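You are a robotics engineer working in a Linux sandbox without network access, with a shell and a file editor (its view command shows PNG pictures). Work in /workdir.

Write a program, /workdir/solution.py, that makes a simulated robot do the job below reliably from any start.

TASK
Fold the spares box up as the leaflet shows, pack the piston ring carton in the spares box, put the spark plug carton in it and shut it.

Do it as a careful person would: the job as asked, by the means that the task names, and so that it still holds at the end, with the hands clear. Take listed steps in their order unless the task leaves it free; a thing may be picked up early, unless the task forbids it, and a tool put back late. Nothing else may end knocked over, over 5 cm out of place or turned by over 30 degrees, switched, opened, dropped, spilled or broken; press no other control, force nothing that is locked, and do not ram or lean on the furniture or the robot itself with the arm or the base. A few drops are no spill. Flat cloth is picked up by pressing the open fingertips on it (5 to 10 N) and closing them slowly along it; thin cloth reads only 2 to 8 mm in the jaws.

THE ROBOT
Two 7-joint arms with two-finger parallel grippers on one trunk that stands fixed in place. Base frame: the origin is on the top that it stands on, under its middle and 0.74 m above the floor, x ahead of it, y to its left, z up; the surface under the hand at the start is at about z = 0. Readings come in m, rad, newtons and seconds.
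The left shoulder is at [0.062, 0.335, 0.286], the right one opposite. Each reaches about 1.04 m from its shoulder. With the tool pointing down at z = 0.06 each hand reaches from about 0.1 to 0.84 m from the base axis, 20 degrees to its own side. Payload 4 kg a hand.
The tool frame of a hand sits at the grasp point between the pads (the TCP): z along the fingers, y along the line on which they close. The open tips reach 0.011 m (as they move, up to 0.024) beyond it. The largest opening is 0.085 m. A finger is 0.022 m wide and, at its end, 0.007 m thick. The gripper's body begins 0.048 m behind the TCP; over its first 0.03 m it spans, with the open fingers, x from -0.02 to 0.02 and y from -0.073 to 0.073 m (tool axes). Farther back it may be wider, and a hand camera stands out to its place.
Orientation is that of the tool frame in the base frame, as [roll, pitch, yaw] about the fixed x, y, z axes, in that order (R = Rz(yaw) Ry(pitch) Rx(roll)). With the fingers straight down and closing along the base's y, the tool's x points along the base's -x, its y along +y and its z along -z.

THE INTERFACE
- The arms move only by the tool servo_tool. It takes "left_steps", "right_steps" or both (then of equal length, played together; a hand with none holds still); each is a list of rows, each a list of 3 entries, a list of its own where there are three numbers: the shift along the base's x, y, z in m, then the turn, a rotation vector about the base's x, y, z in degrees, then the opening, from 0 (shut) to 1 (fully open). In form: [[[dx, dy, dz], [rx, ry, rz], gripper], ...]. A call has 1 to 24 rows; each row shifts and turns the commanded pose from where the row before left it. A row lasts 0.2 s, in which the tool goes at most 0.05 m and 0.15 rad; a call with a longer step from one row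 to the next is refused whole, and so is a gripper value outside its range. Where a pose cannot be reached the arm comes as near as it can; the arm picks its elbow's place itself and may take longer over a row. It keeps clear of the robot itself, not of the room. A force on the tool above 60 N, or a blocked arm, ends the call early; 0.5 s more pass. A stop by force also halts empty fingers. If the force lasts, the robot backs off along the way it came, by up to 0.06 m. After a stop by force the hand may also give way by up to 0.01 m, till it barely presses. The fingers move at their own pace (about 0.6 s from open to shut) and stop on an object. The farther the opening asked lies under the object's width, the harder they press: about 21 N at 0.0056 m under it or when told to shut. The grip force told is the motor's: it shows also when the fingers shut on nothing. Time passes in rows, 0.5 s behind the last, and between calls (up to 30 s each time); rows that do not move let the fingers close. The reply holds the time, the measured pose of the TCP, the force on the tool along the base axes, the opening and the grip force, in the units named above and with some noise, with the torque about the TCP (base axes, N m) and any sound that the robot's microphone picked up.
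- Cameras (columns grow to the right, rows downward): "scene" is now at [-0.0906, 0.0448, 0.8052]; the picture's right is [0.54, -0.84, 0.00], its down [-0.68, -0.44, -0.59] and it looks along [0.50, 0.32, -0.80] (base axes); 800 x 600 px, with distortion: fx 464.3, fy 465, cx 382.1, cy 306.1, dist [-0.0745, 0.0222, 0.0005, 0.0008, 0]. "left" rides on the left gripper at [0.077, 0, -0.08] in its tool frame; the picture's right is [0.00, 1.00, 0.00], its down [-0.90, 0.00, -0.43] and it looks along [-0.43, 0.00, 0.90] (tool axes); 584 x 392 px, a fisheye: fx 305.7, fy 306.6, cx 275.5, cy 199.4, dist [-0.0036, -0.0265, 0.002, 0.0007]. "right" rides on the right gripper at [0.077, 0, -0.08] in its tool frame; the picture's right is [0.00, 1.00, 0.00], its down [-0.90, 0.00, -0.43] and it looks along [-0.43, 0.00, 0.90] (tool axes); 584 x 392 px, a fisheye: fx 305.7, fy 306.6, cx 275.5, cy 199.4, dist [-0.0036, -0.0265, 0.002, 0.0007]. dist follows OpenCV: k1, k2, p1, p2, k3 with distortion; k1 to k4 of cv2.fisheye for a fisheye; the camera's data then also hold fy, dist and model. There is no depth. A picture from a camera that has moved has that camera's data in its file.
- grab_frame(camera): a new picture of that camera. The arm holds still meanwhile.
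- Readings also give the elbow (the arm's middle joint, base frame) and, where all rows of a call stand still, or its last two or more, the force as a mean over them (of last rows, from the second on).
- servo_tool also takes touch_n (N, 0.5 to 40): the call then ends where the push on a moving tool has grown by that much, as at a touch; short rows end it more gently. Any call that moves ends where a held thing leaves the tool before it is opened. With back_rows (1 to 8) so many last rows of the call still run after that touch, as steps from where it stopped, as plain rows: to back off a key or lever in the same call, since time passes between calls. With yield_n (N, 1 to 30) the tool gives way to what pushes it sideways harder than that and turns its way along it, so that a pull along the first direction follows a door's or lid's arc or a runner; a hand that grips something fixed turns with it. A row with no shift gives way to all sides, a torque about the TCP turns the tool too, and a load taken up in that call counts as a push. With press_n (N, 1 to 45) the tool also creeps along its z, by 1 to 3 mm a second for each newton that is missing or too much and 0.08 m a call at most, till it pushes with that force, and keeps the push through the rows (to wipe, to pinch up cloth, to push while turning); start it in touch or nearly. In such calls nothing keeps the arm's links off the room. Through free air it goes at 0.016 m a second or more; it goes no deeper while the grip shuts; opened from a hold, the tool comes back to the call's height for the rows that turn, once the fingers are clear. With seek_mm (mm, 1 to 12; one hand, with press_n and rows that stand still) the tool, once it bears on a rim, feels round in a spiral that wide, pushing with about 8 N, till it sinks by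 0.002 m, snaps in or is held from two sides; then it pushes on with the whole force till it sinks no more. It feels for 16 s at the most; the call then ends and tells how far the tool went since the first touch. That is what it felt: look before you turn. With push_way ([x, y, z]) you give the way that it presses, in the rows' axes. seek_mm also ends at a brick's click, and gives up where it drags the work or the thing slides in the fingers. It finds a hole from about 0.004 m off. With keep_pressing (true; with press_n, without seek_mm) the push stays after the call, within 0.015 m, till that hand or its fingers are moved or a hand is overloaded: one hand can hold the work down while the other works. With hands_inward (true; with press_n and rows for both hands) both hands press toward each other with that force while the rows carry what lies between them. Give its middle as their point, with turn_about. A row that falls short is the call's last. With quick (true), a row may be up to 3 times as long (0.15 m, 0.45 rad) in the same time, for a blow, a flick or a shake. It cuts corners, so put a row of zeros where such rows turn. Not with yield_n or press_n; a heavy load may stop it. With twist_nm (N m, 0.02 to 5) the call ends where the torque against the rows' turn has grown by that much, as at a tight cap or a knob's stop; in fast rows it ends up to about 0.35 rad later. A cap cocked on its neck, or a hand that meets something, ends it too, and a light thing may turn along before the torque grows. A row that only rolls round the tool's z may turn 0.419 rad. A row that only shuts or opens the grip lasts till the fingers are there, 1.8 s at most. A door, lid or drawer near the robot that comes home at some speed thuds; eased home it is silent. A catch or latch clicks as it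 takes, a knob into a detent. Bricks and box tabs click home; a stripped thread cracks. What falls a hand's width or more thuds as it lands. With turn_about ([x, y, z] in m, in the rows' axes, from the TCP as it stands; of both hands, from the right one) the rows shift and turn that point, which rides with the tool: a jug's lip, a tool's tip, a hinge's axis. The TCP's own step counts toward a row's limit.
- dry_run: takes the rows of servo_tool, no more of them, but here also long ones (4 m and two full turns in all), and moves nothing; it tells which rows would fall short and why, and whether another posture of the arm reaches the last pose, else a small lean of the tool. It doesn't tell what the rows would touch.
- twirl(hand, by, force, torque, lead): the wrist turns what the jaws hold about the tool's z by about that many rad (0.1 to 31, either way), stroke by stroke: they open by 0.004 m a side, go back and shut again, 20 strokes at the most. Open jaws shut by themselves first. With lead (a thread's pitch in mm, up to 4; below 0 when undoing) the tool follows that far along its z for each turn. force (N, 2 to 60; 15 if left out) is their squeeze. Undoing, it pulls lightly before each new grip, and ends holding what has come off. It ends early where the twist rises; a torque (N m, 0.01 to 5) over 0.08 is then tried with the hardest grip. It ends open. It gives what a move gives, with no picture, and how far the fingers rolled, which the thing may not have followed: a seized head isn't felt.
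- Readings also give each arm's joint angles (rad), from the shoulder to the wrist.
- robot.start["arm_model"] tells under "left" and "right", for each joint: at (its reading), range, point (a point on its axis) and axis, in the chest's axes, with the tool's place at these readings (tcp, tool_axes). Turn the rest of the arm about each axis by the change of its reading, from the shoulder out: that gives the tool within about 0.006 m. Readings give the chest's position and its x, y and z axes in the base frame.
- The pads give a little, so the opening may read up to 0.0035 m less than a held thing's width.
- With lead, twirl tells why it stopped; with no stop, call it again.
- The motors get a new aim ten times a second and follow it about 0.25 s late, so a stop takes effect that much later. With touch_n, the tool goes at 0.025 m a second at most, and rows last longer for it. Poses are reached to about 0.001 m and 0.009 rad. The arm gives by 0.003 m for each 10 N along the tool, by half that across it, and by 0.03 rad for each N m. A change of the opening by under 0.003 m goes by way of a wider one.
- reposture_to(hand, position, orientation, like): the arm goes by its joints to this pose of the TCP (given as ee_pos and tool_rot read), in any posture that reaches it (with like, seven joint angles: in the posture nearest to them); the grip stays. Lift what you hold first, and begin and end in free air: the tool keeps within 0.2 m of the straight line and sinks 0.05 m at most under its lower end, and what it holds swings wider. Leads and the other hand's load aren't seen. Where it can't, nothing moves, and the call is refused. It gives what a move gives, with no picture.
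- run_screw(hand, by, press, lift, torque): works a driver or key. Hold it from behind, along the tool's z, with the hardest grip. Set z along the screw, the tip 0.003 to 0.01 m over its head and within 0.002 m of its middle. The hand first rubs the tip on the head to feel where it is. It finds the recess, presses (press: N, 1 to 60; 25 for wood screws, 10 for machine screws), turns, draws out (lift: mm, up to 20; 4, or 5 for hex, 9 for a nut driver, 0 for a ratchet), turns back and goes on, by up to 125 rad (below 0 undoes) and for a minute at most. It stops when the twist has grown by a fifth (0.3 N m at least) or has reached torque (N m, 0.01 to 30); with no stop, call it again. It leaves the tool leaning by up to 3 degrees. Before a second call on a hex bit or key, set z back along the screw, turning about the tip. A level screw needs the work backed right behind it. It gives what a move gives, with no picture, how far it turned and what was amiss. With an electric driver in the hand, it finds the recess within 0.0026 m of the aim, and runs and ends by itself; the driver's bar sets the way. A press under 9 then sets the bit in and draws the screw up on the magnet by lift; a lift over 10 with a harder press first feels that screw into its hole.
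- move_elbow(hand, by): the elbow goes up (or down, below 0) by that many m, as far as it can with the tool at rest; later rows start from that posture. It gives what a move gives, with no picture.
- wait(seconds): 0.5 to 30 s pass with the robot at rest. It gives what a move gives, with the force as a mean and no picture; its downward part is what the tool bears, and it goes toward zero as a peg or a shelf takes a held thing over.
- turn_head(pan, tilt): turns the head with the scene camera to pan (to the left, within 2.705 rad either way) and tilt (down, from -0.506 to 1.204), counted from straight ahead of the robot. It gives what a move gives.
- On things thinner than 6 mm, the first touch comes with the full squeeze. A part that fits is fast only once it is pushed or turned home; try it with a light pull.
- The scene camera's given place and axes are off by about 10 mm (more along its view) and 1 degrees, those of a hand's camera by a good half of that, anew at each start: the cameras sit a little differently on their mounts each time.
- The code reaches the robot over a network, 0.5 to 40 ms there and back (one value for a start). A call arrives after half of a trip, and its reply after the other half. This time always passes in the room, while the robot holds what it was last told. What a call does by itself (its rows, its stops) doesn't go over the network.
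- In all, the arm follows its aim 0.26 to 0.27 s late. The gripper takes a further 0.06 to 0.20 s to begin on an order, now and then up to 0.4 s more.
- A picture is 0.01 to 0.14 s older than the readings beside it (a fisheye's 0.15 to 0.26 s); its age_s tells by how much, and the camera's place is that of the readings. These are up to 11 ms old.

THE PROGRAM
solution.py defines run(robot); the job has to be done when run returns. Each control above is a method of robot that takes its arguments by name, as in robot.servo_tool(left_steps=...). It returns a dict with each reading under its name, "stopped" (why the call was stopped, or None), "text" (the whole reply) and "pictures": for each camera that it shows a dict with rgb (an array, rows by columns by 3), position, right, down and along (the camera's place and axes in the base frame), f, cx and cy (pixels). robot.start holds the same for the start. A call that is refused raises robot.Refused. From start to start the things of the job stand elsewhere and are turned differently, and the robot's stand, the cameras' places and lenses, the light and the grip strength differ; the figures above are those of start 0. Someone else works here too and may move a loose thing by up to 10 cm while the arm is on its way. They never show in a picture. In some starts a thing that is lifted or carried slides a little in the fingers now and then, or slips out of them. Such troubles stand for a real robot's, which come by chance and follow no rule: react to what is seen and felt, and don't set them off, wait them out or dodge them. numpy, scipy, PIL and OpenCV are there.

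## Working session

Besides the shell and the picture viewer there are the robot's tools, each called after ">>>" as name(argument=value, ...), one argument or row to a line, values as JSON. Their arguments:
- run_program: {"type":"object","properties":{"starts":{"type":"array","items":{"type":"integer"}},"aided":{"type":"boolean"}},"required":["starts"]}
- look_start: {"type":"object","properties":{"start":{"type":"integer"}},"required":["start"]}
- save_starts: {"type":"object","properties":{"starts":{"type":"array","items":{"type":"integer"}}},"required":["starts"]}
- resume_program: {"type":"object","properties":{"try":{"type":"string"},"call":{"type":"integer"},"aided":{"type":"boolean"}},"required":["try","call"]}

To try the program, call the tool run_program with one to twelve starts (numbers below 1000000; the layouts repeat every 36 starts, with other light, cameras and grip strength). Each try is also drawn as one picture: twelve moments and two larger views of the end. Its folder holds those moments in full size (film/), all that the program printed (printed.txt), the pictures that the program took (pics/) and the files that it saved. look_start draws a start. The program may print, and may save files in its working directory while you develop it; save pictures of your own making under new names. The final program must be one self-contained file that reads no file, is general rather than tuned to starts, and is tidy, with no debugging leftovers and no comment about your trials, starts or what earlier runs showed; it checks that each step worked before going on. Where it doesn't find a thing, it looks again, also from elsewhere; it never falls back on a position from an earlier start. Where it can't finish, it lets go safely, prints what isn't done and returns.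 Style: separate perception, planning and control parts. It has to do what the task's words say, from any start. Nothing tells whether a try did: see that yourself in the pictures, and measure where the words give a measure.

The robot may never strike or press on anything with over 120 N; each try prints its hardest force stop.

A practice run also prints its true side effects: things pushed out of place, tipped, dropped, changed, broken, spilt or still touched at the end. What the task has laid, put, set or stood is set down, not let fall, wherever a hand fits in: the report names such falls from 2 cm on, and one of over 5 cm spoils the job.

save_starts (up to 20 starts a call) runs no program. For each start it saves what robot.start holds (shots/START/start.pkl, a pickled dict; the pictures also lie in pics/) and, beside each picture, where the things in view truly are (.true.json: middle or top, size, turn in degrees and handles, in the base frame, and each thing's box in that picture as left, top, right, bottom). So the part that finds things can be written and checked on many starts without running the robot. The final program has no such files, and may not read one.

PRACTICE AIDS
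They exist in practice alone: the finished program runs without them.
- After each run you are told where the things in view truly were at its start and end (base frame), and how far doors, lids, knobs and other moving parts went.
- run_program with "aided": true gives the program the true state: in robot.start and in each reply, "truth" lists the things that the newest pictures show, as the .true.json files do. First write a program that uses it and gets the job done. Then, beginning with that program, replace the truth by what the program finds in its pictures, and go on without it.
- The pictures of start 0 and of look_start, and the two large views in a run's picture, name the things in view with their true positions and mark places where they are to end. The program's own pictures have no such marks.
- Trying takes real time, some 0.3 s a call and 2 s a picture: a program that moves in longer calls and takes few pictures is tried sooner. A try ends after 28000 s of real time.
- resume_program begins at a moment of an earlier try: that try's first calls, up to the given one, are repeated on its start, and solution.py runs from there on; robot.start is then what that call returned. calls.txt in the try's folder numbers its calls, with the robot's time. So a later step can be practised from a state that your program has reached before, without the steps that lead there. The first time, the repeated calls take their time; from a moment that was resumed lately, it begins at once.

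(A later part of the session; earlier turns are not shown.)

```bash
cd /workdir; cat src/e_plan.py src/f_watch.py src/g_job.py
```

```text
# ============================================================================= planning

# The box is folded where both arms reach every edge of it with an upright hand; for the lid it is
# drawn further along, away from the left shoulder.
TRAY_PLACE = Frame(rot_z(-45) @ (0.105, 0.525, 0), -45)
LID_PLACE = TRAY_PLACE.moved(0.095)
PARKING = TRAY_PLACE.world((0.29, 0, 0))
EASY_REACH = 0.70                               # from shoulder to wrist
EASY_RISE = 80                                  # of the upper arm; a steeper one swings round
HIGH_WAY = 0.32                                 # clear of all that stands on the table
FRONT_LINE = -0.018                             # v at which the right hand works on the front wall
FINGER_ROOM = 0.008                             # between a carton and each open pad

TRIES = 4                                       # at any one step

RIGHT_READY = tip_pose(TRAY_PLACE, (0.345, -0.13, 0.15), attitude(45, -90, 15))
RIGHT_AWAY = tip_pose(TRAY_PLACE, (0.515, -0.42, 0.32), attitude(45))

# A lookout gives u and v of the point looked at, the hand's distance and the side of its camera.
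BLANK_LOOKOUTS = ((-0.05, 0, 0.24, 150), (-0.05, 0, 0.24, 90), (0.06, 0, 0.2, 0))
TABLE_LOOKOUTS = ((0.165, 0, 0.24, 0), (0.315, 0, 0.24, 0), (0.42, 0, 0.24, 45), (0.2, 0.1, 0.24, 90),
                  (0, 0.05, 0.24, 90), (-0.15, 0.05, 0.24, 90))

Fold = namedtuple("Fold", "panel crease outward length overfold seconds sink")

# Card keeps a little over half of a fold, and more when the fold is held: hence the overfolds.
FAR_SIDE = Fold("far side", (0, SIDE), 90, WALL, 147, 8, 0.004)
NEAR_SIDE = Fold("near side", (0, -SIDE), -90, WALL, 147, 8, 0.004)
FAR_WING = Fold("far wing", (-0.2, LID_SIDE), 90, WING, 155, 8, 0)
NEAR_WING = Fold("near wing", (-0.2, -LID_SIDE), -90, WING, 157, 8, 0)
# The flap is creased less, so that it springs against the front wall and keeps the lid shut.
LID_FLAP = Fold("flap", (-0.2557, 0), 180, FLAP, 108, 1, 0)


def clearance_over(box):
    """How high the fingertips have to pass, as a function of the place."""
    rim = box.rim_points()

    def clearance(place):
        beyond = np.maximum(np.linalg.norm(rim[:, :2] - place[:2], axis=1) - 0.07, 0)
        return max(0.05, (rim[:, 2] + 0.018 - beyond).max())

    return clearance


def viewpoint(hand, target, distance, camera):
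    """A pose whose tool points at `target`, leaning no more than the arm's ease asks."""
    toward = azimuth_of(SHOULDERS[hand] - target)
    attitudes = [attitude(camera, toward, lean) for lean in sorted(range(-36, 41, 2), key=abs)]
    poses = [Pose(target - R[:, 2] * distance, R, 0.0) for R in attitudes]
    return min(poses, key=lambda pose: max(0, wrist_distance(hand, pose) + 0.02 - EASY_REACH)
               + max(0, upper_arm_rise(hand, pose) - EASY_RISE) / 100)


def box_lookouts(box, panels):
    """From where to look at these panels: the best place first, then others."""
    u = -0.14 if {"far wing", "near wing", "flap"} & set(panels) else 0
    distance = max(0.21, box.height() + 0.06)
    return ((u, -0.02, distance, 90), (u - 0.04, 0, distance + 0.03, 45),
            (u + 0.04, 0.03, distance + 0.03, 120), (u, 0, distance + 0.03, 0))


def holding_attitude(frame, spot, left_elbow):
    """For the right hand: lean away from the far edge, within reach and clear of the left arm."""
    upper_arm = np.linspace(SHOULDERS[LEFT], left_elbow, 20)

    def strain(R):
        pose = tip_pose(frame, (*spot, 0.02), R)
        room = np.linalg.norm(upper_arm - wrist_of(pose), axis=1).min()
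        return max(0, wrist_distance(RIGHT, pose) - EASY_REACH) + max(0, 0.18 - room)

    return min((attitude(90, toward, lean) for lean in range(21, 42, 2) for toward in (-80, -95, -65, -50, -40, -30)
                if lean * np.sin(np.radians(-toward)) > 20), key=strain)


def front_point(wall, bend, along=INNER_WALL):
    """A point of the inner wall, with the front wall raised by `wall` and the inner wall bent on."""
    way = heading(0)
    return (vec(FRONT, FRONT_LINE, CARD / 2) + WALL * slope(way, wall)
            + WALL_TOP * slope(way, wall + bend / 2) + along * slope(way, wall + bend))


def lid_point(wall, lid, along, outside=CARD / 2):
    """A point of the lid's middle line, with the back wall and the lid folded by these angles."""
    way = heading(180)
    return (vec(BACK, 0, CARD / 2) + WALL * slope(way, wall) + along * slope(way, wall + lid)
            + outside * slope(way, wall + lid - 90))


def gap_between(a, b):
    """The room between two convex outlines on the table; below zero where they overlap."""
    a, b = np.asarray(a)[:, :2], np.asarray(b)[:, :2]
    edges = np.vstack([np.roll(a, 1, axis=0) - a, np.roll(b, 1, axis=0) - b])
    normals = edges[:, ::-1] * (1, -1) / np.linalg.norm(edges, axis=1, keepdims=True)
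    on_a, on_b = a @ normals.T, b @ normals.T
    return float(np.maximum(on_a.min(0) - on_b.max(0), on_b.min(0) - on_a.max(0)).max())


def working_room(box):
    """The part of the table that the blank and the fingers round it will sweep over."""
    fingers = [(0.222, FRONT_LINE + v, 0) for v in (-0.015, 0.015)] + [*product((-0.13, 0.13), (-0.16, 0.16), [0])]
    points = np.vstack([box.rim_points(), Box(TRAY_PLACE).rim_points(), TRAY_PLACE.world(fingers)])
    return cv2.convexHull(points[:, :2].astype(np.float32))[:, 0].astype(float)


def carton_outline(carton, place, margin=0.0):
    return footprint(place, carton.size[0] + 2 * margin, carton.size[1] + 2 * margin)


def grip_outline(carton, place):
    """The room that the open fingers take on both sides of a carton."""
    return footprint(place, 0.03, carton.size[1] + 2 * (FINGER_ROOM + 0.014))


def carton_grip(carton, place, floor, opening):
    """The left hand upright over a carton that lies on `floor`, closing across its width."""
    outward = azimuth_of(place.origin - SHOULDERS[LEFT])
    R = attitude(outward + wrap(place.yaw - outward, 180))
    tips = floor + carton.size[2] - 0.013
    return Pose(place.origin + UP * (tips + tip_reach(carton.size[1])), R, opening)


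def floor_under(place, box):
    return CARD if np.abs(box.frame.local(place.origin)).max() < SIDE else 0.0


def cartons_in_the_way(box, cartons):
    room = working_room(box)
    return [carton for carton, place in cartons.items() if gap_between(carton_outline(carton, place), room) < 0.006]


def parking_place(carton, box, cartons, clutter):
    """A bare spot beside the working room, where the left hand can leave a carton and fetch it again."""
    room = working_room(box)
    others = [(carton_outline(other, place), grip_outline(other, place))
              for other, place in cartons.items() if other is not carton]

    def free(place):
        body, grip = carton_outline(carton, place), grip_outline(carton, place)
        return (gap_between(body, room) > 0.015 and TRAY_PLACE.local(body)[:, 1].max() < 0.1
                and wrist_distance(LEFT, carton_grip(carton, place, 0, 0)) < EASY_REACH + 0.015
                and all(min(gap_between(body, other_body), gap_between(grip, other_body),
                            gap_between(body, other_grip)) > 0.012 for other_body, other_grip in others))

    def drawback(place):
        busy = max(clutter(carton_outline(carton, place, 0.005)), clutter(grip_outline(carton, place)))
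        return max(busy, 0.08) + 0.3 * norm(place.origin - PARKING)

    places = [TRAY_PLACE.moved(*spot) for spot in product(
        np.arange(0.2, 0.44, 0.01), np.arange(-0.12, 0.09, 0.01), (0, 45, 90, 135))]
    places = list(filter(free, places))
    if not places:
        raise Unfinished(f"there is no room to set the {carton.name} aside")
    return min(places, key=drawback)


def is_shut(box):
    return box.angles["back wall"] > 80 and box.angles["back wall"] + box.angles["lid"] > 175


def lies_inside(carton, place, box):
    """In the box, and clear of where the wings and the flap come down."""
    u, v, _ = box.frame.local(carton_outline(carton, place)).T
    return u.min() > BACK and u.max() < 0.054 and np.abs(v).max() < 0.077

# ============================================================================= keeping watch

class Watch:
    """Knows where the things are, and takes the cameras round to find out."""

    def __init__(self, robot, arms):
        self.robot = robot
        self.arms = arms
        self.mount = np.zeros(6)                # of the left hand's camera
        self.box = None
        self.cartons = {}                       # where each was last seen
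        self.in_view = []                       # the cartons seen at the last inspection
        self.right_away = False

    def expect(self, frame=None, angles=()):
        self.box = self.box.changed(frame, angles)

    def fly(self, hand, pose):
        if hand == RIGHT and self.right_away:
            self.right_away = False
            self.arms.fly(RIGHT, RIGHT_READY, lambda place: HIGH_WAY)
        self.arms.fly(hand, pose, clearance_over(self.box))

    def right_aside(self):
        if not self.right_away and norm(self.arms.aim[RIGHT].p - RIGHT_READY.p) > 0.01:
            self.fly(RIGHT, RIGHT_READY)

    def right_well_away(self):
        if not self.right_away:
            self.arms.fly(RIGHT, RIGHT_AWAY, lambda place: HIGH_WAY)
            self.right_away = True

    def shoot(self, camera=LEFT):
        picture = self.robot.grab_frame(camera=camera)["pictures"][camera]
        spheres = np.vstack([hand_spheres(self.arms.measured(hand), hand == camera) for hand in SHOULDERS])
        return View(picture, self.mount if camera == LEFT else np.zeros(6), spheres)

    def look(self, frame, u, v, distance, camera):
        self.fly(LEFT, viewpoint(LEFT, frame.world((u, v, 0)), distance, frame.yaw + camera))
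        return self.shoot()

    def head_views(self):
        yield self.shoot("scene")
        for pan in (0.6, 0.0, 1.2, -0.6):
            self.robot.turn_head(pan=pan, tilt=1.0)
            yield self.shoot("scene")

    def find_blank(self):
        for view in self.head_views():
            self.box, score = search_box(view, Box(Frame(view.middle, 0)), 0.3, ALL_TURNS)
            if score < BLANK_SEEN:
                continue
            if not self.box.frame.near(TRAY_PLACE, 0.42, 75):
                raise Unfinished("the blank lies where the two hands cannot work on it")
            self.right_well_away()
            for hand in SHOULDERS:
                self.arms.raise_elbow(hand)
            if self.measure_blank():
                return
        raise Unfinished("the blank is not to be found")

    def measure_blank(self):
        """Three views of the blank tell both its exact place and how the hand's camera sits."""
        self.mount = np.zeros(6)
        views = [self.look(self.box.frame, *lookout) for lookout in BLANK_LOOKOUTS]
        box, _ = search_box(views[1], self.box, 0.12, ALL_TURNS)
        self.box = fit_box(views, box, calibrate=True, reaches=(24, 16, 10, 6, 3, 2, 2))
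        self.mount = views[0].mount
        return min(agreement([view], self.box) for view in views) > 0.65

    def inspect(self, panels=()):
        """Look the box over from above, to learn where it lies now and how `panels` stand."""
        self.right_aside()
        views = []
        for lookout in box_lookouts(self.box, panels):
            views = views[-1:] + [self.look(self.box.frame, *lookout)]
            box = recognise(views, self.box, list(panels))
            if box:
                self.box = box
                self.in_view = [carton for carton in CARTONS if self.spot(carton, views[-1:])]
                return
        raise Unfinished("the box cannot be made out")

    def confirm(self):
        """Make sure, from where the left hand is, that the box still lies as it was seen."""
        views = [self.shoot()]
        box = fit_box(views, self.box, reaches=(8, 5, 3))
        if agreement(views, box) < 0.3:
            raise Setback("the box is not where it was seen")

    def spot(self, carton, views):
        place, score = max((search_carton(view, carton) for view in views), key=lambda found: found[1])
        if score > CARTON_SEEN:
            self.cartons[carton] = place
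        return score > CARTON_SEEN

    def look_over_table(self):
        self.right_well_away()
        return [self.look(TRAY_PLACE, *lookout) for lookout in TABLE_LOOKOUTS[:2]]

    def find_cartons(self, cartons=CARTONS):
        views = self.look_over_table()
        for carton in cartons:
            further = ([self.look(TRAY_PLACE, *lookout)] for lookout in TABLE_LOOKOUTS[2:])
            if not (self.spot(carton, views) or any(self.spot(carton, more) for more in further)):
                raise Unfinished(f"the {carton.name} is not to be found")

    def hover_over(self, carton):
        """Bring the open left hand over the carton, till it is seen right under the fingers."""
        self.right_well_away()
        for _ in range(4):
            place = self.cartons[carton]
            self.fly(LEFT, carton_grip(carton, place, 0.07, FULL_OPENING))
            if not self.spot(carton, [self.shoot()]):
                self.find_cartons([carton])
            elif norm(self.cartons[carton].origin - place.origin) < 0.02:
                return self.cartons[carton]
        raise Setback(f"the {carton.name} is not where it was seen")


# ============================================================================= the job

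class Job:
    """Goes through the leaflet's steps; looks at the outcome of each and repeats it if need be."""

    def __init__(self, robot):
        self.arms = Arms(robot)
        self.watch = Watch(robot, self.arms)
        self.folder = Folder(self.arms, self.watch)
        self.carrier = Carrier(self.arms, self.watch)

    def stages(self):
        def fold(name, place, act, angles, slack):
            return name, partial(self.fold, name, place, act, angles, slack)

        folder = self.folder
        return [
            ("finding the blank", self.watch.find_blank),
            ("finding the cartons", self.watch.find_cartons),
            fold("the far side", None, partial(folder.fold_far, FAR_SIDE),
                 {"far side": 85, "far back ear": -10, "far front ear": -10}, 4),
            fold("the near side", TRAY_PLACE, partial(folder.fold_near, NEAR_SIDE),
                 {"near side": 85, "near back ear": -10, "near front ear": -10}, 4),
            fold("the near ears", TRAY_PLACE, folder.fold_near_ears, {"near back ear": 89, "near front ear": 89}, 10),
            fold("the far ears", TRAY_PLACE, folder.fold_far_ears, {"far back ear": 89, "far front ear": 89}, 10),
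            fold("the front wall", TRAY_PLACE, folder.fold_front,
                 {"front wall": 90, "wall top": 81, "inner wall": 98}, 15),
            fold("the far wing", LID_PLACE, partial(folder.fold_far, FAR_WING), {"far wing": 90}, 4.5),
            fold("the near wing", LID_PLACE, partial(folder.fold_near, NEAR_WING), {"near wing": 90}, 4.5),
            fold("the lid's flap", LID_PLACE, folder.fold_flap, {"flap": 58}, 15),
            fold("the back wall", LID_PLACE, folder.raise_lid, {"back wall": 45, "lid": 10}, 15),
            *((f"packing the {carton.name}", partial(self.pack, carton)) for carton in CARTONS),
            ("shutting the lid", self.shut),
        ]

    def attempt(self, act, *arguments):
        """Whether `act` ran to its end; if not, the hands let go and withdraw."""
        try:
            act(*arguments)
        except Setback:
            self.arms.withdraw()
            return False
        return True

    def make_ready(self, place, parking=True):
        """Set aside the cartons that are in the way, and draw the box to `place` if one is asked."""
        watch = self.watch
        for _ in range(2 * TRIES):
            in_the_way = parking and cartons_in_the_way(watch.box, watch.cartons)
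            if in_the_way:
                self.attempt(self.carrier.park, in_the_way[0])
            elif place and not watch.box.frame.near(place, 0.012, 4):
                self.attempt(self.folder.draw, place)
            else:
                return
            watch.inspect()
        raise Unfinished("the working place could not be put in order")

    def fold(self, name, place, act, angles, slack):
        for tried in range(TRIES):
            self.make_ready(place)
            smooth = self.attempt(act)
            if smooth:
                self.watch.expect(angles=angles)
            self.watch.inspect(angles)
            lacking = max(angles[panel] - self.watch.box.angles[panel] for panel in leading_panels(angles))
            if lacking < slack + tried and (smooth or tried):
                return
        raise Unfinished(f"{name} would not stay folded")

    def is_packed(self, carton):
        return carton in self.watch.in_view and lies_inside(carton, self.watch.cartons[carton], self.watch.box)

    def pack(self, carton):
        for tried in range(TRIES + 1):
            smooth = self.attempt(self.carrier.pack, carton)
            self.watch.inspect()
            if self.is_packed(carton) and (smooth or tried):
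                return
        raise Unfinished(f"the {carton.name} could not be laid in the box")

    def shut(self):
        for carton in CARTONS:
            if not self.is_packed(carton):
                self.pack(carton)
        angles = {"back wall": 88, "lid": 92}
        for _ in range(TRIES):
            self.make_ready(LID_PLACE, parking=False)
            if self.attempt(self.folder.shut_lid):
                self.watch.expect(angles={**angles, "flap": 87})
            self.watch.inspect(angles)
            if is_shut(self.watch.box):
                return
        raise Unfinished("the lid would not stay shut")


def run(robot):
    job = Job(robot)
    stages = job.stages()
    for index, (_, work) in enumerate(stages):
        try:
            work()
        except (Unfinished, Setback, robot.Refused) as trouble:
            job.arms.withdraw()
            print(f"Stopped, because {trouble}. Not done: {', '.join(name for name, _ in stages[index:])}.")
            return
    print("The spares box is folded, packed and shut.")
```

```bash
cd /workdir; cat src/f_skills.py
```

```text
# ============================================================================= the hands' work

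class Folder:
    """The folding moves.  Each one works on the box as it was last seen."""

    def __init__(self, arms, watch):
        self.arms = arms
        self.watch = watch

    @property
    def frame(self):
        return self.watch.box.frame

    def fly(self, hand, point, R, opening=0.0):
        self.watch.fly(hand, tip_pose(self.frame, point, R, opening))

    def hold_down(self, hand, spot, R, newtons):
        self.fly(hand, (*spot, 0.075), R)
        self.arms.lower(hand, tip_pose(self.frame, (*spot, 0.015 - tip_corners(R)[:, 2].min()), R))
        self.arms.press(hand, newtons)

    def meet_edge(self, hand, edge, outward, R, newtons):
        """Slide a fingertip over the table till it bears on a cut edge.

        Returns the pose for a given place of its leading corner, where that corner is now, and
        how far the arm gives under the load.
        """
        arms, frame = self.arms, self.frame
        corners = tip_corners(R)
        corner = corners[corners @ outward < (corners @ outward).min() + 0.001].mean(axis=0)

        def pose(point):
            return tip_pose(frame, point - corner, R)

        def felt():
            return frame.local(arms.tip(hand)) + corner

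        edge, way = vec(edge[0], edge[1], 0), frame.R @ outward
        arms.move(hand, [pose(edge + outward * 0.006 + UP * 0.006)], step=0.02)
        arms.move(hand, [pose(edge + outward * 0.006 - UP * 0.0007)], step=0.004, rest=2)
        if felt()[2] < -0.0002:                 # beyond the table's edge: slide in just over it
            arms.shift(hand, UP * (0.0003 - felt()[2]), rest=2)
            arms.shift(hand, -way * 0.007, step=0.003, rest=1)
            arms.shift(hand, -way * 0.004 - UP * 0.001, step=0.003, rest=2)
        else:
            arms.shift(hand, -way * 0.011 - UP * max(0, felt()[2]), step=0.003, rest=2)
        for _ in range(3):
            load = arms.force(hand) @ way
            if load > 0.85 * newtons:
                break
            arms.shift(hand, -way * min(0.005, (newtons - load) / 1600), step=0.003, rest=2)
        if arms.force(hand) @ way < 0.6 * newtons:
            raise Setback("the finger did not meet the card's edge")
        return pose, felt(), (arms.measured(hand).p - arms.aim[hand].p) @ way

    def start_crease(self, hand, fold, R):
        """Lift a flat panel by its edge, far enough that a fingertip gets under it afterwards."""
        outward, length = heading(fold.outward), fold.length
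        pose, edge, give = self.meet_edge(hand, vec(*fold.crease, 0) + outward * length, outward, R, 11)
        crease = (edge - outward * length) * (1, 1, 0)
        self.arms.move(hand, [pose(crease + outward * ((length - give) * np.cos(a) - 0.002 * np.sin(a))
                                   + UP * (length - give / 2) * np.sin(a))
                              for a in np.radians((3, 6, 9, 12, 15, 20, 25, 30, 35, 40))], rest=1)
        self.arms.move(hand, [pose(crease + outward * (length * out + 0.008) + UP * up)
                              for out, up in ((0.77, 0.62 * length), (1, 0.4 * length), (1, 0.003))], step=0.02)

    def fold_panel(self, hand, fold, camera, lean_back=0):
        """Raise a panel, press it over, hold it there and let it spring back."""
        arms, outward, length = self.arms, heading(fold.outward), fold.length
        crease = vec(*fold.crease, CARD / 2)
        if self.watch.box.angles[fold.panel] < 20:
            self.start_crease(hand, fold, attitude(camera))

        def behind(angle):
            if angle <= 65:
                point = (crease + length * slope(outward, angle) - outward * 0.004
                         - UP * np.interp(angle, (10, 60), (0.007, 0.009)))
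                return touch_pose(self.frame, point, attitude(camera), -outward)
            R = attitude(camera, fold.outward, np.interp(angle, (60, 130), (0, lean_back)))
            inward = slope(outward, angle + 90)
            point = crease + (length - 0.009) * slope(outward, angle) - inward * CARD / 2
            return touch_pose(self.frame, point, R, inward)

        start = touch_pose(self.frame, crease + outward * (length + 0.006) + UP * 0.002, attitude(camera), -outward)
        angles = [10, 15, 22, 30, 40, 50, 60, 75, *np.linspace(90, fold.overfold, 7)]
        arms.move(hand, [start] + [behind(angle) for angle in angles], rest=1)
        if fold.sink:
            arms.shift(hand, -UP * fold.sink, step=0.002)
        arms.wait(fold.seconds)
        arms.move(hand, [behind(angle) for angle in np.linspace(fold.overfold, 0.45 * fold.overfold, 6)])

    def fold_far(self, fold):
        u = fold.crease[0]
        self.fly(LEFT, (u, fold.crease[1] + fold.length + 0.018, 0.06), attitude(90))
        self.hold_down(RIGHT, (u, -0.03), holding_attitude(self.frame, (u, -0.03), self.arms.reading["left_elbow"]), 25)
        self.watch.confirm()
        self.fold_panel(LEFT, fold, 90)

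    def fold_near(self, fold):
        u = fold.crease[0]
        self.hold_down(LEFT, (u, -fold.crease[1] - 0.047), attitude(90, 90, 12), 30)
        self.fly(RIGHT, (u, fold.crease[1] - fold.length - 0.018, 0.06), attitude(90))
        self.watch.confirm()
        self.fold_panel(RIGHT, fold, 90, lean_back=25)

    def fold_flap(self):
        self.fly(LEFT, (-0.315, 0, 0.06), attitude(180))
        self.hold_down(RIGHT, (-0.16, 0), attitude(0, -30, 18), 28)
        self.watch.confirm()
        self.fold_panel(LEFT, LID_FLAP, 180)

    def draw(self, place):
        """Take the upright far side between the left fingers and slide the box to `place`."""
        R = attitude(0)
        self.fly(LEFT, (0, SIDE, 0.075), R, 0.034)
        self.watch.confirm()
        self.arms.lower(LEFT, tip_pose(self.frame, (0, SIDE, 0.022), R, 0.034))
        start = tip_pose(self.frame, (0, SIDE, 0.022), R)
        self.arms.move(LEFT, [start], rest=4)
        if self.arms.measured(LEFT).opening < 0.001:
            raise Setback("the fingers shut beside the wall")
        end = tip_pose(place, (0, SIDE, 0.022), R)
        self.watch.expect(frame=place)
        self.arms.move(LEFT, [blend(start, end, k) for k in np.linspace(0, 1, 20)[1:]], step=0.01, rest=2)
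        self.arms.move(LEFT, [tip_pose(place, (0, SIDE, z), R, 0.034) for z in (0.022, 0.022, 0.022, 0.075)])

    def fold_ear(self, hand, side, end, camera, pitch=0):
        """Sweep an ear inward, then pinch it against its side so that it stays square."""
        def jaws(u, inner, outer, height=0.014, lean=2):
            point = vec(0, side * SIDE, CARD / 2) + rot_x(-2 * side) @ (end * u, -side * (inner + outer) / 2, height)
            return tip_pose(self.frame, point, rot_x(-side * lean) @ attitude(camera, 0, pitch), abs(inner - outer))

        arms = self.arms
        self.watch.fly(hand, jaws(0.118, -0.05, -0.05, 0.07, 18))
        arms.move(hand, [jaws(0.118, -0.042, -0.042, 0.011, 18)], step=0.02)
        arms.move(hand, [jaws(0.118, 0.007, 0.007, 0.008, 18), jaws(0.116, 0.022, 0.022, 0.008, 18),
                         jaws(0.105, 0.028, 0.028, 0.010, 12)], step=0.01, rest=1)
        arms.move(hand, [jaws(0.105, 0.027, -0.012)], rest=3)
        arms.move(hand, [jaws(0.085, 0.030, -0.010), jaws(0.06, 0.032, -0.006), jaws(0.036, 0.028, -0.002)],
                  step=0.01, rest=1)
        arms.move(hand, [jaws(0.036, 0.028 - 0.015 * k, -0.002 + 0.001 * k) for k in (0.25, 0.5, 0.75, 1)], rest=3)
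        arms.move(hand, [jaws(0.036, 0.026, -0.002, height) for height in (0.014, 0.014, 0.07)], step=0.015, rest=1)

    def open_ears(self, side):
        return [end for end, name in ((-1, "back"), (1, "front")) if self.watch.box.angles[f"{side} {name} ear"] < 80]

    def fold_near_ears(self):
        self.hold_down(LEFT, (0, 0.043), attitude(90, 90, 18), 20)
        self.watch.confirm()
        for end in self.open_ears("near"):
            self.fold_ear(RIGHT, -1, end, 0, pitch=8 if end < 0 else 0)

    def fold_far_ears(self):
        self.fly(LEFT, (0, 0.15, 0.09), attitude(180, 90, 18))
        self.hold_down(RIGHT, (0, -0.01), attitude(0, -85, 10), 12)
        self.watch.confirm()
        for end in self.open_ears("far"):
            self.fold_ear(LEFT, 1, end, 180)
        self.fly(LEFT, (0, 0.17, 0.09), attitude(150))

    def curl_front(self):
        """Lift the front strip by its end, twice, so that both its creases begin to give."""
        R, outward, edge = attitude(0), heading(0), front_point(0, 0)
        for newtons, walls, lag, sink in ((10, (1.5, 3, 4.5, 6, 8, 10, 12, 14, 16), 0.004, 0.0005),
                                          (8, (2, 4, 6, 8, 10, 12, 14, 17, 20, 23, 26, 29, 32, 35), 0.003, 0.005)):
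            pose, met, give = self.meet_edge(RIGHT, edge, outward, R, newtons)
            self.arms.move(RIGHT, [pose(met + front_point(wall, min(2 * wall, 30 + wall)) - edge
                                        - vec(np.interp(wall, (7, 25), (give, lag)), 0, min(sink, wall / 1000)))
                                   for wall in walls], rest=1)
            half = 0.6 * walls[-1]
            self.arms.move(RIGHT, [pose(front_point(half, 2 * half) + (0.012, 0, 0.0005 - sink)),
                                   pose(vec(0.193, FRONT_LINE, 0.001 * walls[-1] - 0.005))], step=0.01)

    def front_jaws(self, point, opening, pitch=0, frame=None):
        """The right hand astride the front wall, with the pad of its inner finger at `point`."""
        R = rot_y(pitch) @ attitude(90, -90, 8)
        return tip_pose(frame or self.frame, np.asarray(point) + R[:, 1] * opening / 2, R, opening)

    def fold_front(self):
        angles = self.watch.box.angles
        self.hold_down(LEFT, (-0.04, FRONT_LINE), attitude(170, 170, 12), 22)
        self.fly(RIGHT, (0.2, FRONT_LINE, 0.05), attitude(0))
        self.watch.confirm()
        if angles["front wall"] + angles["wall top"] < 25:
            self.curl_front()
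        self.roll_front()
        self.click_tabs()

    def roll_front(self):
        """Raise the front wall, roll the inner wall over the ears and pinch it home."""
        arms, v = self.arms, FRONT_LINE

        def behind(wall, bend, opening, pitch):
            point = front_point(wall, bend, 0.036) + CARD / 2 * slope(heading(0), wall + bend - 90)
            if wall + bend < 90:
                point[0] = front_point(wall, bend)[0]
            return self.front_jaws(point + rot_y(pitch) @ (FINGER_END, 0, 0) - (0.002, 0, 0), opening, pitch)

        # The jaws stay shut while they push sideways, as a single fingertip would curl under.
        arms.move(RIGHT, [self.front_jaws((0.202, v, 0.02), 0), self.front_jaws((0.175, v, 0.026), 0)], step=0.02)
        arms.move(RIGHT, [behind(*stage) for stage in (
            (20, 40, 0, 0), (30, 55, 0, 0), (40, 62, 0, 0), (55, 70, 0, 5), (70, 72, 0, 8),
            (80, 78, 0, 5), (88, 84, 0, 0))], step=0.008, rest=1)
        arms.move(RIGHT, [behind(88, 84, opening, 0) for opening in np.linspace(0.004, 0.048, 12)]
                  + [behind(88, 88, 0.048, 10)], rest=2)
        arms.move(RIGHT, [self.front_jaws((u, v, z), opening, pitch) for u, z, opening, pitch in (
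            (0.036, 0.045, 0.04, 8), (0.036, 0.035, 0.038, 5), (0.036, 0.025, 0.038, 3),
            (0.037, 0.015, 0.038, 0), (0.038, 0.008, 0.037, 0))], step=0.008, rest=1)
        for u, z, opening in ((0.046, 0.008, 0.028), (0.056, 0.008, 0.018), (0.068, 0.008, 0), (0.068, 0.003, 0)):
            arms.move(RIGHT, [self.front_jaws((u, v, z), opening)], step=0.008, rest=4)
        arms.move(RIGHT, [self.front_jaws((0.053, v, 0.006), 0.03)], rest=3)
        arms.shift(RIGHT, UP * 0.068)

    def click_tabs(self):
        """Press on the top of the front wall till both its tabs are heard to go into their slots."""
        for v in (FRONT_LINE, -0.047, 0.047):
            self.arms.move(RIGHT, [self.front_jaws((0.066, v, RIM + z), 0) for z in (0.02, 0.008)], rest=3)
            self.arms.move(RIGHT, [self.front_jaws((0.066, v, RIM - 0.006), 0)], step=0.003, rest=2)
            self.arms.shift(RIGHT, UP * 0.03)
            if self.arms.clicks >= 2:
                return
        raise Setback("the tabs did not click home")

    def swing_back_wall(self):
        """Break the back wall's crease by swinging the lid up by its far wing."""
        crease, level = vec(BACK, 0, CARD / 2), rot_y(-20) @ attitude(180)

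        def on_wing(angle, opening=0.0, clear=0.0):
            point = vec(-0.196, LID_SIDE, 0.017) - level[:, 2] * clear
            return tip_pose(self.frame, crease + rot_y(angle) @ (point - crease), rot_y(angle) @ level, opening)

        arms = self.arms
        self.watch.fly(LEFT, on_wing(0, 0.034, 0.05))
        self.hold_down(RIGHT, (0.03, -0.015), attitude(0, -10, 25), 20)
        self.watch.confirm()
        arms.move(LEFT, [on_wing(0, 0.034)], step=0.02)
        arms.move(LEFT, [on_wing(0)], rest=4)
        if arms.measured(LEFT).opening < 0.001:
            raise Setback("the fingers shut beside the wing")
        arms.move(LEFT, [on_wing(angle) for angle in (2, 5, *range(10, 56, 5), 55, 55, 48, 41, 34, 27)])
        arms.set_opening(LEFT, 0.026)
        arms.move(LEFT, [on_wing(27, 0.026, 0.05)])

    def raise_lid(self):
        """Stand the back wall up from behind and crease the lid forward on it."""
        R = attitude(180, 172, 35)

        def behind(wall, lid):
            """Wedge the finger under the lid's end, then bring it down toward the back wall."""
            if wall + lid < 55:
                point = lid_point(wall, lid, LID) + 0.02 * slope(heading(0), -55)
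            else:
                point = lid_point(wall, lid, np.interp(wall + lid, (55, 75), (LID - 0.02, 0.075)))
            return touch_pose(self.frame, (point[0], 0, max(point[2], 0.021)), R, heading(0))

        arms, start = self.arms, touch_pose(self.frame, (-0.28, 0, 0.021), R, heading(0))
        if self.watch.box.angles["back wall"] < 10:
            self.swing_back_wall()
            self.watch.expect(angles={"back wall": 17})
            self.watch.fly(LEFT, start)
        else:
            self.watch.fly(LEFT, start)
            self.hold_down(RIGHT, (0.03, -0.015), attitude(0, -10, 25), 20)
        arms.move(LEFT, [behind(wall, 0) for wall in range(10, 91, 5)]
                  + [behind(90, lid) for lid in (5, 10, 15, 20, 24)], step=0.02)
        arms.wait(8)
        arms.move(LEFT, [behind(wall, 10) for wall in (90, 80, 70, 60, 50, 42, 35)], step=0.03)
        arms.shift(LEFT, self.frame.R @ (-0.04, 0, 0))

    def shut_lid(self):
        """The left jaws bring the lid over and back the box; the right finger tucks the flap in."""
        arms, frame = self.arms, self.frame
        astride, on_rim, tucking, back = attitude(90, 172, 33), attitude(0, -10, 25), attitude(0, -55, 9), heading(180)

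        def on_lid(wall, lid, along=0.12, opening=0.0):
            finger = tip_corners(astride, (opening / 2, opening / 2 + FINGER_END))
            corner = leading(finger, slope(back, wall + lid + 90))
            return tip_pose(frame, lid_point(wall, lid, along) - corner, astride, opening)

        def on_flap(angle):
            u, _, z = lid_point(90, 65, LID, 0) + FLAP * slope(back, 155 + angle)
            return touch_pose(frame, (u + 0.0005, 0, max(RIM + 0.0025, z - 0.011)), tucking, back)

        def lower(drop):
            arms.move(LEFT, [ajar._replace(p=ajar.p - UP * drop)], step=0.004, rest=2)
            if norm(arms.force(LEFT)) > 15:
                raise Setback("the lid is blocked")

        self.watch.fly(LEFT, on_lid(25, 10))
        self.watch.fly(RIGHT, touch_pose(frame, (0.061, -0.012, 0.07), on_rim, back))
        arms.move(RIGHT, [touch_pose(frame, (0.061, -0.012, RIM - 0.0025), on_rim, back)], step=0.005, rest=2)
        if arms.force(RIGHT)[2] < 3:
            raise Setback("the finger did not find the front wall")
        arms.move(LEFT, [on_lid(*angles) for angles in ((40, 10), (55, 15), (70, 15), (85, 15))], step=0.02)
        arms.move(LEFT, [on_lid(90, *stage) for stage in (
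            (20, 0.118, 0), (30, 0.11, 0.02), (40, 0.095, 0.05), (47, 0.08, FULL_OPENING))], step=0.01, rest=2)
        arms.move(RIGHT, [touch_pose(frame, (0.075, -0.012, 0.06), on_rim, back),
                          touch_pose(frame, (0.11, 0, 0.07), tucking, back)])
        arms.move(LEFT, [on_lid(90, lid, 0.076, FULL_OPENING) for lid in (53, 59, 65)], step=0.01, rest=1)
        ajar = arms.aim[LEFT]
        arms.move(RIGHT, [on_flap(angle) for angle in (50, 60, 70, 80, 90, 97, 103)], step=0.005, rest=2)
        lower(0.008)
        lower(0.016)
        arms.move(RIGHT, [touch_pose(frame, point, tucking, back) for point in ((0.09, 0, 0.062), (0.13, 0, 0.1))],
                  step=0.015)
        lower(0.032)
        arms.wait(8)
        arms.shift(LEFT, frame.R @ (-0.003, 0, 0.01), step=0.003)
        arms.shift(LEFT, frame.R @ (-0.03, 0, 0.06), step=0.02)


class Carrier:
    """Picks cartons up and sets them down with the left hand."""

    def __init__(self, arms, watch):
        self.arms = arms
        self.watch = watch

    def holds(self, carton):
        return abs(self.arms.measured(LEFT).opening - carton.size[1]) < 0.007

    def pick(self, carton):
        place, opening = self.watch.hover_over(carton), carton.size[1] + 2 * FINGER_ROOM
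        self.watch.fly(LEFT, carton_grip(carton, place, 0.06, opening))
        self.arms.lower(LEFT, carton_grip(carton, place, floor_under(place, self.watch.box), opening))
        self.arms.set_opening(LEFT, carton.size[1] - 0.012)
        if not self.holds(carton):
            raise Setback(f"the fingers missed the {carton.name}")
        return place

    def bring(self, carton, place):
        """Carry the carton to above `place`, no higher than the box and the other carton ask."""
        underside = max(0.035, min(self.watch.box.height(), RIM) + 0.015)
        above = carton_grip(carton, place, underside, self.arms.aim[LEFT].opening)
        self.arms.fly(LEFT, above, lambda place: above.p[2] - tip_reach(above.opening))
        if not self.holds(carton):
            raise Setback(f"the {carton.name} slipped out of the fingers")

    def set_down(self, carton, place):
        arms = self.arms
        resting = carton_grip(carton, place, floor_under(place, self.watch.box), arms.aim[LEFT].opening)
        arms.move(LEFT, [resting._replace(p=resting.p - UP * 0.006)], step=0.005, touch=4)
        if not self.holds(carton) or arms.measured(LEFT).p[2] > resting.p[2] + 0.014:
            raise Setback(f"the {carton.name} did not come to rest as it should")
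        arms.set_opening(LEFT, carton.size[1] + 0.008)
        arms.shift(LEFT, UP * 0.065, step=0.02)
        self.watch.cartons[carton] = place

    def carry(self, carton, place, check):
        """Move the carton to `place`; if that goes wrong while it is held, put it back."""
        source = self.pick(carton)
        try:
            self.bring(carton, place)
            check()
            self.set_down(carton, place)
        except Setback:
            if self.holds(carton):
                self.bring(carton, source)
                self.set_down(carton, source)
            raise

    def park(self, carton):
        watch = self.watch
        clutter = clutter_in(watch.look_over_table(), PARKING)
        self.carry(carton, parking_place(carton, watch.box, watch.cartons, clutter), lambda: None)

    def pack(self, carton):
        self.carry(carton, self.watch.box.frame.moved(*carton.berth), self.watch.confirm)
```

```bash
cd /workdir; cat src/c_perc.py; cat kin.py
```

```text
# ============================================================================= perception

Edges = namedtuple("Edges", "panel spot outward cut")

MOUNT_DOUBT = vec(0.012, 0.012, 0.012, 0.006, 0.006, 0.010)     # of a camera's given turn and place
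ALL_TURNS = range(-180, 180, 3)
BLANK_SEEN, CARTON_SEEN = 0.035, 0.07           # scores that chance likenesses stay under


def sample_edges():
    """Evenly spaced spots on the panels' outlines, and whether the card is cut or creased there."""
    rows = []
    for index, panel in enumerate(PANELS.values()):
        for a, b in zip(panel.outline, np.roll(panel.outline, -1, axis=0)):
            count = int(norm(b - a) / 0.01 + 0.3)
            outward = vec(b[1] - a[1], a[0] - b[0], 0) / norm(b - a)
            for k in range(count):
                spot = vec(*a + (b - a) * (k + 0.5) / count, CARD / 2)
                beyond = tuple((spot + 0.0005 * outward)[:2])
                joined = any(cv2.pointPolygonTest(other.outline.astype(np.float32), beyond, False) > 0
                             for other in PANELS.values())
                rows.append((index, spot, outward, not joined))
    return Edges(*map(np.array, zip(*rows)))


def half_planes(outline):
    hull = cv2.convexHull(outline.astype(np.float32))[:, 0].astype(float)
    normals = unit(np.roll(hull, -1, axis=0) - hull)[:, ::-1] * (1, -1)
    return normals, (normals * hull).sum(axis=1)


EDGES = sample_edges()
PANEL_BOUNDS = [half_planes(panel.outline) for panel in PANELS.values()]


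def hand_spheres(pose, carries_camera):
    """Spheres (centre and radius) that cover a hand, as far as it can get in a camera's way."""
    half = pose.opening / 2
    spheres = [(0, side * y, z, radius) for side in (1, -1) for y, z, radius in (
        (half + 0.003, 0.014, 0.015), (half + 0.006, -0.004, 0.018), (0.8 * half + 0.016, -0.025, 0.022),
        (0.5 * half + 0.036, -0.045, 0.022), (0.055, -0.065, 0.024), (0.015, -0.06, 0.034))]
    if not carries_camera:
        spheres += [(0.07, 0, -0.09, 0.04)] + [(0, 0, -z, 0.055) for z in np.arange(0.1, 0.34, 0.04)]
    spheres = np.array(spheres)
    return np.column_stack([pose.p + spheres[:, :3] @ pose.R.T, spheres[:, 3]])


def card_tint(rgb):
    return rgb[..., 1] - 0.85 * rgb[..., 2]


class View:
    """A picture, with the means to find the points of the room in it."""

    def __init__(self, picture, mount, spheres):
        self.picture = picture
        self.rgb = cv2.GaussianBlur(picture["rgb"].astype(np.float32), (0, 0), 0.7)
        self.axes = np.array([picture[name] for name in ("right", "down", "along")], float)
        self.mount = mount
        self.spheres = spheres

    @property
    def eye(self):
        return self.picture["position"] - self.mount[3:] @ self.axes

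    @property
    def middle(self):
        """The point of the table at which the camera looks."""
        return self.eye - self.axes[2] * self.eye[2] / self.axes[2, 2]

    def pixels(self, points):
        lens, k = self.picture, self.picture["dist"]
        seen = (points - self.eye) @ self.axes.T
        x, y, z = np.moveaxis(seen + np.cross(self.mount[:3], seen), -1, 0)
        if lens["model"] == "fisheye":
            radius = np.hypot(x, y) + 1e-9
            t = np.minimum(np.arctan2(radius, z), 1.4)
            scale = t * np.polyval([*k[::-1], 1], t * t) / radius
            x, y = x * scale, y * scale
        else:
            a, b = np.clip([x, y] / np.maximum(z, 1e-3), -1.5, 1.5)
            r2 = a * a + b * b
            scale = 1 + r2 * (k[0] + r2 * (k[1] + r2 * k[4])) + 2 * (k[2] * b + k[3] * a)
            x, y = a * scale + k[3] * r2, b * scale + k[2] * r2
        return np.stack([lens["f"] * x + lens["cx"], lens["fy"] * y + lens["cy"]], axis=-1)

    def shows(self, points):
        """Whether these points lie within the picture and behind no hand."""
        pixels, rays = self.pixels(points), points - self.eye
        length = np.linalg.norm(rays, axis=-1)
        shown = ((pixels > 3) & (pixels < vec(*self.rgb.shape[1::-1]) - 4)).all(axis=-1)
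        shown &= rays @ self.axes[2] > 0.55 * length
        for *centre, radius in self.spheres:
            along = np.clip(rays @ (centre - self.eye) / length, 0, length)
            shown &= norm(centre - self.eye) ** 2 - along ** 2 > radius ** 2
        return shown

    def plan(self, middle, reach, cell, height):
        """The picture redrawn from straight above, and where that drawing is to be trusted."""
        steps = np.arange(-round(reach / cell), round(reach / cell) + 1) * cell
        x, y = np.meshgrid(middle[0] + steps, middle[1] + steps)
        points = np.dstack([x, y, np.full_like(x, height)])
        blur = cell * self.picture["f"] / self.eye[2] / 3
        rgb = cv2.remap(cv2.GaussianBlur(self.rgb, (0, 0), blur), self.pixels(points).astype(np.float32),
                        None, cv2.INTER_LINEAR)
        return rgb, self.shows(points)


# ----------------------------------------------------------------------------- coarse search

def stand_out(image, known, cells):
    """How much each known cell differs from its surroundings."""
    weight = known.astype(np.float32)
    around = cv2.GaussianBlur(image * weight, (0, 0), cells) / (cv2.GaussianBlur(weight, (0, 0), cells) + 1e-6)
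    return (image - around) * weight


def best_match(view, contrast, middle, cell, height, shapes, rim):
    """Slide each of `shapes` (a place with its polygons) over a plan; give the best place and its score."""
    best = -np.inf, None
    for place, polygons in shapes:
        shadows = [(view.eye + (p - view.eye) * ((view.eye[2] - height) / np.maximum(view.eye[2] - p[:, 2:], 0.1))
                    - place.origin)[:, :2] / cell for p in polygons]
        half = min(int(np.abs(np.vstack(shadows)).max() + 2.5 * rim / cell), len(contrast) // 2)
        mask = np.zeros((2 * half + 1,) * 2, np.float32)
        for shadow in shadows:
            cv2.fillPoly(mask, [np.round((shadow + half) * 16).astype(np.int32)], 1, shift=4)
        stencil = cv2.GaussianBlur(mask, (0, 0), 0.8) - cv2.GaussianBlur(mask, (0, 0), rim / cell)
        scores = cv2.filter2D(contrast, -1, stencil / np.abs(stencil).sum(), borderType=cv2.BORDER_CONSTANT)
        _, score, _, spot = cv2.minMaxLoc(scores)
        if score > best[0]:
            best = score, Frame(middle[:2] + (vec(*spot) - len(contrast) // 2) * cell, place.yaw)
    return best


def search_box(view, box, reach, turns):
    """The place, within `reach` of where `box` is thought to be, at which its outline fits best."""
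    cell, middle = 0.004, box.frame.origin
    rgb, known = view.plan(middle, reach + 0.3, cell, CARD)
    contrast = np.clip(stand_out(np.log(np.maximum(card_tint(rgb), 0) + 15), known, 3), -0.2, 0.2)
    turned_boxes = [box.changed(box.frame.moved(turn=turn)) for turn in turns]
    score, place = best_match(view, contrast, middle, cell, CARD,
                              [(b.frame, b.polygons()) for b in turned_boxes], 0.012)
    return box.changed(place), score


def search_carton(view, carton):
    """The place at which the carton's colour best fills its silhouette, and its score."""
    def silhouette(place):
        corners = footprint(place, *carton.size[:2])
        corners = np.vstack([corners, corners + UP * carton.size[2]])
        return place, [corners[cv2.convexHull(view.pixels(corners).astype(np.float32), returnPoints=False)[:, 0]]]

    height, place, reach = 0.7 * carton.size[2], Frame(view.middle, 90), 0.4
    for cell, turns in ((0.003, np.arange(-90, 90, 7.5)), (0.002, np.arange(-90, 90, 5)), (0.0012, range(-6, 7, 2))):
        rgb, known = view.plan(place.origin, reach, cell, height)
        colour = np.clip(rgb @ np.float32(carton.tint) / (rgb.mean(axis=2) + 60), 0, 0.6)
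        score, place = best_match(view, stand_out(colour, known, 0.02 / cell) / 0.6, place.origin, cell, height,
                                  [silhouette(place.moved(turn=turn)) for turn in turns], 0.008)
        reach = 0.08
    return place, score


def clutter_in(views, middle):
    """A function that tells how much fine detail the table shows within an outline near `middle`."""
    cell, reach, maps = 0.002, 0.25, []
    for view in views:
        rgb, known = view.plan(middle, reach, cell, 0)
        shades = np.log(rgb + 30)
        detail = np.abs(cv2.GaussianBlur(shades, (0, 0), 1) - cv2.GaussianBlur(shades, (0, 0), 4)).max(axis=2)
        maps.append(np.where(known, detail, 1))
    detail = np.min(maps, axis=0)

    def clutter(outline):
        mask = np.zeros(detail.shape, np.uint8)
        cv2.fillConvexPoly(mask, np.round(((outline - middle)[:, :2] + reach) / cell).astype(np.int32), 1)
        return float(np.percentile(detail[mask > 0], 99.5))

    return clutter


# ----------------------------------------------------------------------------- fitting the box

class Outline:
    """The edges of a box that a view ought to show.

    Most show as a fall from the card's colour to the table's, or to the dark of a cut face.  On
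    raised panels the cuts across the flutes show as a rippled band instead.
    """

    def __init__(self, view, box):
        self.view = view
        R, t = self._placements(box)
        turns, shifts = R[EDGES.panel], t[EDGES.panel]
        faces, outward = turns[:, :, 2], np.einsum("nij,nj->ni", turns, EDGES.outward)
        rays = np.einsum("nij,nj->ni", turns, EDGES.spot) + shifts - view.eye
        pixel = np.linalg.norm(rays, axis=1) / view.picture["f"]
        cut_width = EDGES.cut * -dot(unit(rays), outward) * CARD / pixel
        rippled = (cut_width > 1.8) & (np.abs(EDGES.outward[:, 1]) > 0.8) & (np.abs(faces[:, 2]) < 0.7)
        to_face = -np.sign(dot(faces, rays)) * ~rippled
        spots = EDGES.spot + CARD / 2 * np.where(EDGES.cut[:, None], to_face[:, None] * UP, EDGES.outward)
        points = np.einsum("nij,nj->ni", turns, spots) + shifts

        rays, along = points - view.eye, np.cross(faces, outward)
        across = unit(np.cross(rays, along))
        across *= (np.sign(dot(across, outward)) * pixel)[:, None]
        inside, owner = self._first_hits(R, t, rays - 2.5 * across)
        outside, _ = self._first_hits(R, t, rays + 3 * across)
        slack = 0.003 / np.linalg.norm(rays, axis=1)
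        falls = np.isfinite(inside) & (np.isinf(outside) | (cut_width > 1.3) & (outside > 1 + slack))
        keep = (np.where(rippled, outside > 1 - slack, falls) & ((owner == EDGES.panel) | (inside > 1 - slack))
                & view.shows(points + 3 * across) & view.shows(points - 3 * across))

        self.panel, self.spots, self.rippled, points = EDGES.panel[keep], spots[keep], rippled[keep], points[keep]
        self.pixels = view.pixels(points)
        self.stride = view.pixels(points + 0.0012 * along[keep]) - self.pixels
        self.normals = unit(self.stride[:, ::-1] * (1, -1))
        self.normals *= np.sign(dot(self.normals, view.pixels(points + across[keep]) - self.pixels))[:, None]

    @staticmethod
    def _placements(box):
        return map(np.array, zip(*box.placements().values()))

    def _first_hits(self, R, t, rays):
        """At what multiple of its length each ray first meets the card, and on which panel."""
        depths = np.full((len(PANELS), len(rays)), np.inf)
        for index, (normals, limits) in enumerate(PANEL_BOUNDS):
            eye, ways = (self.view.eye - t[index]) @ R[index], rays @ R[index]
            depth = (np.clip(eye[2], 0, CARD) - eye[2]) / (ways[:, 2] + 1e-12)
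            hit = (depth > 0) & ((eye[:2] + depth[:, None] * ways[:, :2]) @ normals.T < limits + 0.0004).all(axis=1)
            depths[index, hit] = depth[hit]
        return depths.min(axis=0), depths.argmin(axis=0)

    def find(self, reach):
        """How many pixels off each spot its edge lies, and how clear it is (0 to 1)."""
        if not len(self.pixels):
            return np.zeros(0), np.zeros(0)
        offsets = np.arange(-reach - 2, reach + 2.1, 0.5)
        middle = self.pixels[:, None] + offsets[:, None] * self.normals[:, None]
        lines = np.array([cv2.remap(self.view.rgb, (middle + k * self.stride[:, None]).astype(np.float32),
                                    None, cv2.INTER_LINEAR) for k in range(-4, 5)])
        tint, green = card_tint(lines).mean(axis=0), lines[:, :, 2:-2, 1]
        ripple = np.abs(green[:-4] - 2 * green[2:-2] + green[4:]).mean(axis=0)
        signal = np.where(self.rippled[:, None], ripple, tint[:, :-4] - tint[:, 4:])
        full = np.where(self.rippled[:, None], 0.25 * green.mean(axis=0) + 2, 0.2 * tint[:, :-4] + 2)
        before, top, after = signal[:, :-2], signal[:, 1:-1], signal[:, 2:]
        clear = np.clip(top / np.maximum(full[:, 1:-1], 2), 0, 1) * ((top >= before) & (top > after))
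        offsets = offsets[3:-3] + np.clip(0.25 * (before - after) / np.minimum(before - 2 * top + after, -1e-6), -1, 1)
        best = np.arange(len(top)), (clear * np.abs(top) ** 0.5 * np.exp(-0.5 * (offsets / reach) ** 2)).argmax(axis=1)
        return offsets[best], clear[best]

    def drift(self, box):
        """How far the spots move across their edges when the box, or the view's mount, is changed."""
        R, t = self._placements(box)
        points = np.einsum("nij,nj->ni", R[self.panel], self.spots) + t[self.panel]
        return dot(self.view.pixels(points) - self.pixels, self.normals)

    def backing(self, reach=1.5):
        """For each spot, from 0 to 1, how well the picture bears it out."""
        offsets, clear = self.find(reach)
        return clear * (np.abs(offsets) <= reach)


def fit_box(views, box, loose=(), calibrate=False, reaches=(10, 6, 3, 2)):
    """Adjust the box's place and folds, and on request the camera's mount, to the edges in view."""
    names = [name for name in PANELS if name in loose or abs(box.angles[name]) > 3]
    doubt = np.r_[0.01, 0.01, 3, [12 if name in loose else 3 for name in names], MOUNT_DOUBT[:6 * calibrate]]
    start, given, change = box, views[0].mount, np.zeros(len(doubt))

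    def apply(change):
        amounts = change * doubt
        for view in views if calibrate else ():
            view.mount = given + amounts[-6:]
        return start.changed(start.frame.moved(*amounts[:3]),
                             {name: start.angles[name] + by for name, by in zip(names, amounts[3:])})

    def drift(outlines, change):
        changed = apply(change)
        return np.concatenate([outline.drift(changed) for outline in outlines])

    for reach in reaches:
        outlines = [Outline(view, box) for view in views]
        offsets, clear = map(np.concatenate, zip(*(outline.find(reach) for outline in outlines)))
        slopes = np.column_stack([drift(outlines, change + 0.01 * way) / 0.01 for way in np.eye(len(doubt))])
        step = np.zeros(len(doubt))
        for spread in np.geomspace(reach, max(0.6, reach / 6), 8):
            weighted = slopes.T * clear / (1 + ((offsets - slopes @ step) / spread) ** 2) ** 2
            step = np.linalg.solve(weighted @ slopes + np.eye(len(doubt)), weighted @ offsets - change)
        change += step
        box = apply(change)
    return box


def agreement(views, box, panels=PANELS):
    """The share of these panels' edges, and of those that hang on them, that the views bear out."""
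    wanted = set(panels)
    for name, panel in PANELS.items():
        if panel.parent in wanted:
            wanted.add(name)
    indices = [index for index, name in enumerate(PANELS) if name in wanted]
    outlines = [Outline(view, box) for view in views]
    backing = np.concatenate([outline.backing()[np.isin(outline.panel, indices)] for outline in outlines])
    return backing.sum() / (len(backing) + 1)


def search_folds(views, box, panels):
    """Try the panels at all angles, the first two together, and keep what the views bear out best."""
    def support(box):
        return sum((Outline(view, box).backing(2.5) - 0.45).sum() for view in views)

    for names in (panels[:2], panels[-2:], panels[:2]):
        trials = product(range(0, 111, 5), repeat=len(names))
        box = max((box.changed(angles=zip(names, angles)) for angles in trials), key=support)
    return box


def recognise(views, box, panels):
    """The box as the views show it, with `panels` at whatever angles they stand; None if in doubt."""
    def fits(box):
        return (agreement(views, box) > 0.5
                and all(agreement(views, box, [name]) > 0.35 for name in leading_panels(panels)))

    best = fit_box(views, box, panels)
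    if not fits(best):
        moved = fit_box(views, search_box(views[-1], box, 0.12, range(-60, 61, 3))[0], panels)
        best = max(best, moved, key=partial(agreement, views))
    if panels and not fits(best):
        best = fit_box(views, search_folds(views, best, panels), panels)
    return best if fits(best) else None

import numpy as np
from scipy.spatial.transform import Rotation as Rot
def rodr(a,t):
    K=np.array([[0,-a[2],a[1]],[a[2],0,-a[0]],[-a[1],a[0],0]]); return np.eye(3)+np.sin(t)*K+(1-np.cos(t))*K@K
class Chain:
    def __init__(s,start,h):
        m=start['arm_model'][h]; s.o=np.array(start['chest position']); s.at=np.array(m['at']); s.lo,s.hi=np.array(m['range']).T
        s.pt=np.array(m['point'])+s.o; s.ax=np.array(m['axis']); s.ax/=np.linalg.norm(s.ax,axis=1)[:,None]
        s.tcp=np.array(m['tcp'])+s.o; s.R=Rot.from_matrix(np.array(m['tool_axes']).T).as_matrix()
    def fk(s,q):
        R=np.eye(3); t=np.zeros(3); P=[];X=[]
        for p,a,dq in zip(s.pt,s.ax,q-s.at):
            P.append(R@p+t); X.append(R@a); Q=rodr(a,dq); t=t+R@(p-Q@p); R=R@Q
        return R@s.tcp+t,R@s.R,np.array(P),np.array(X)
    def ik(s,p,R,q,pref=None,it=80):
        q=np.array(q,float)
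        for k in range(it):
            x,Rx,P,X=s.fk(q); e=np.r_[p-x,0.3*Rot.from_matrix(R@Rx.T).as_rotvec()]
            J=np.vstack([np.cross(X,x-P).T,0.3*X.T]); Ji=J.T@np.linalg.inv(J@J.T+1e-4*np.eye(6))
            dq=Ji@e
            if pref is not None and k<it-10: dq+=0.3*(np.eye(7)-Ji@J)@((pref[0]-q)*pref[1])
            q=np.clip(q+dq*min(1,0.3/(np.abs(dq).max()+1e-9)),s.lo,s.hi)
        return q,np.linalg.norm(e)
```

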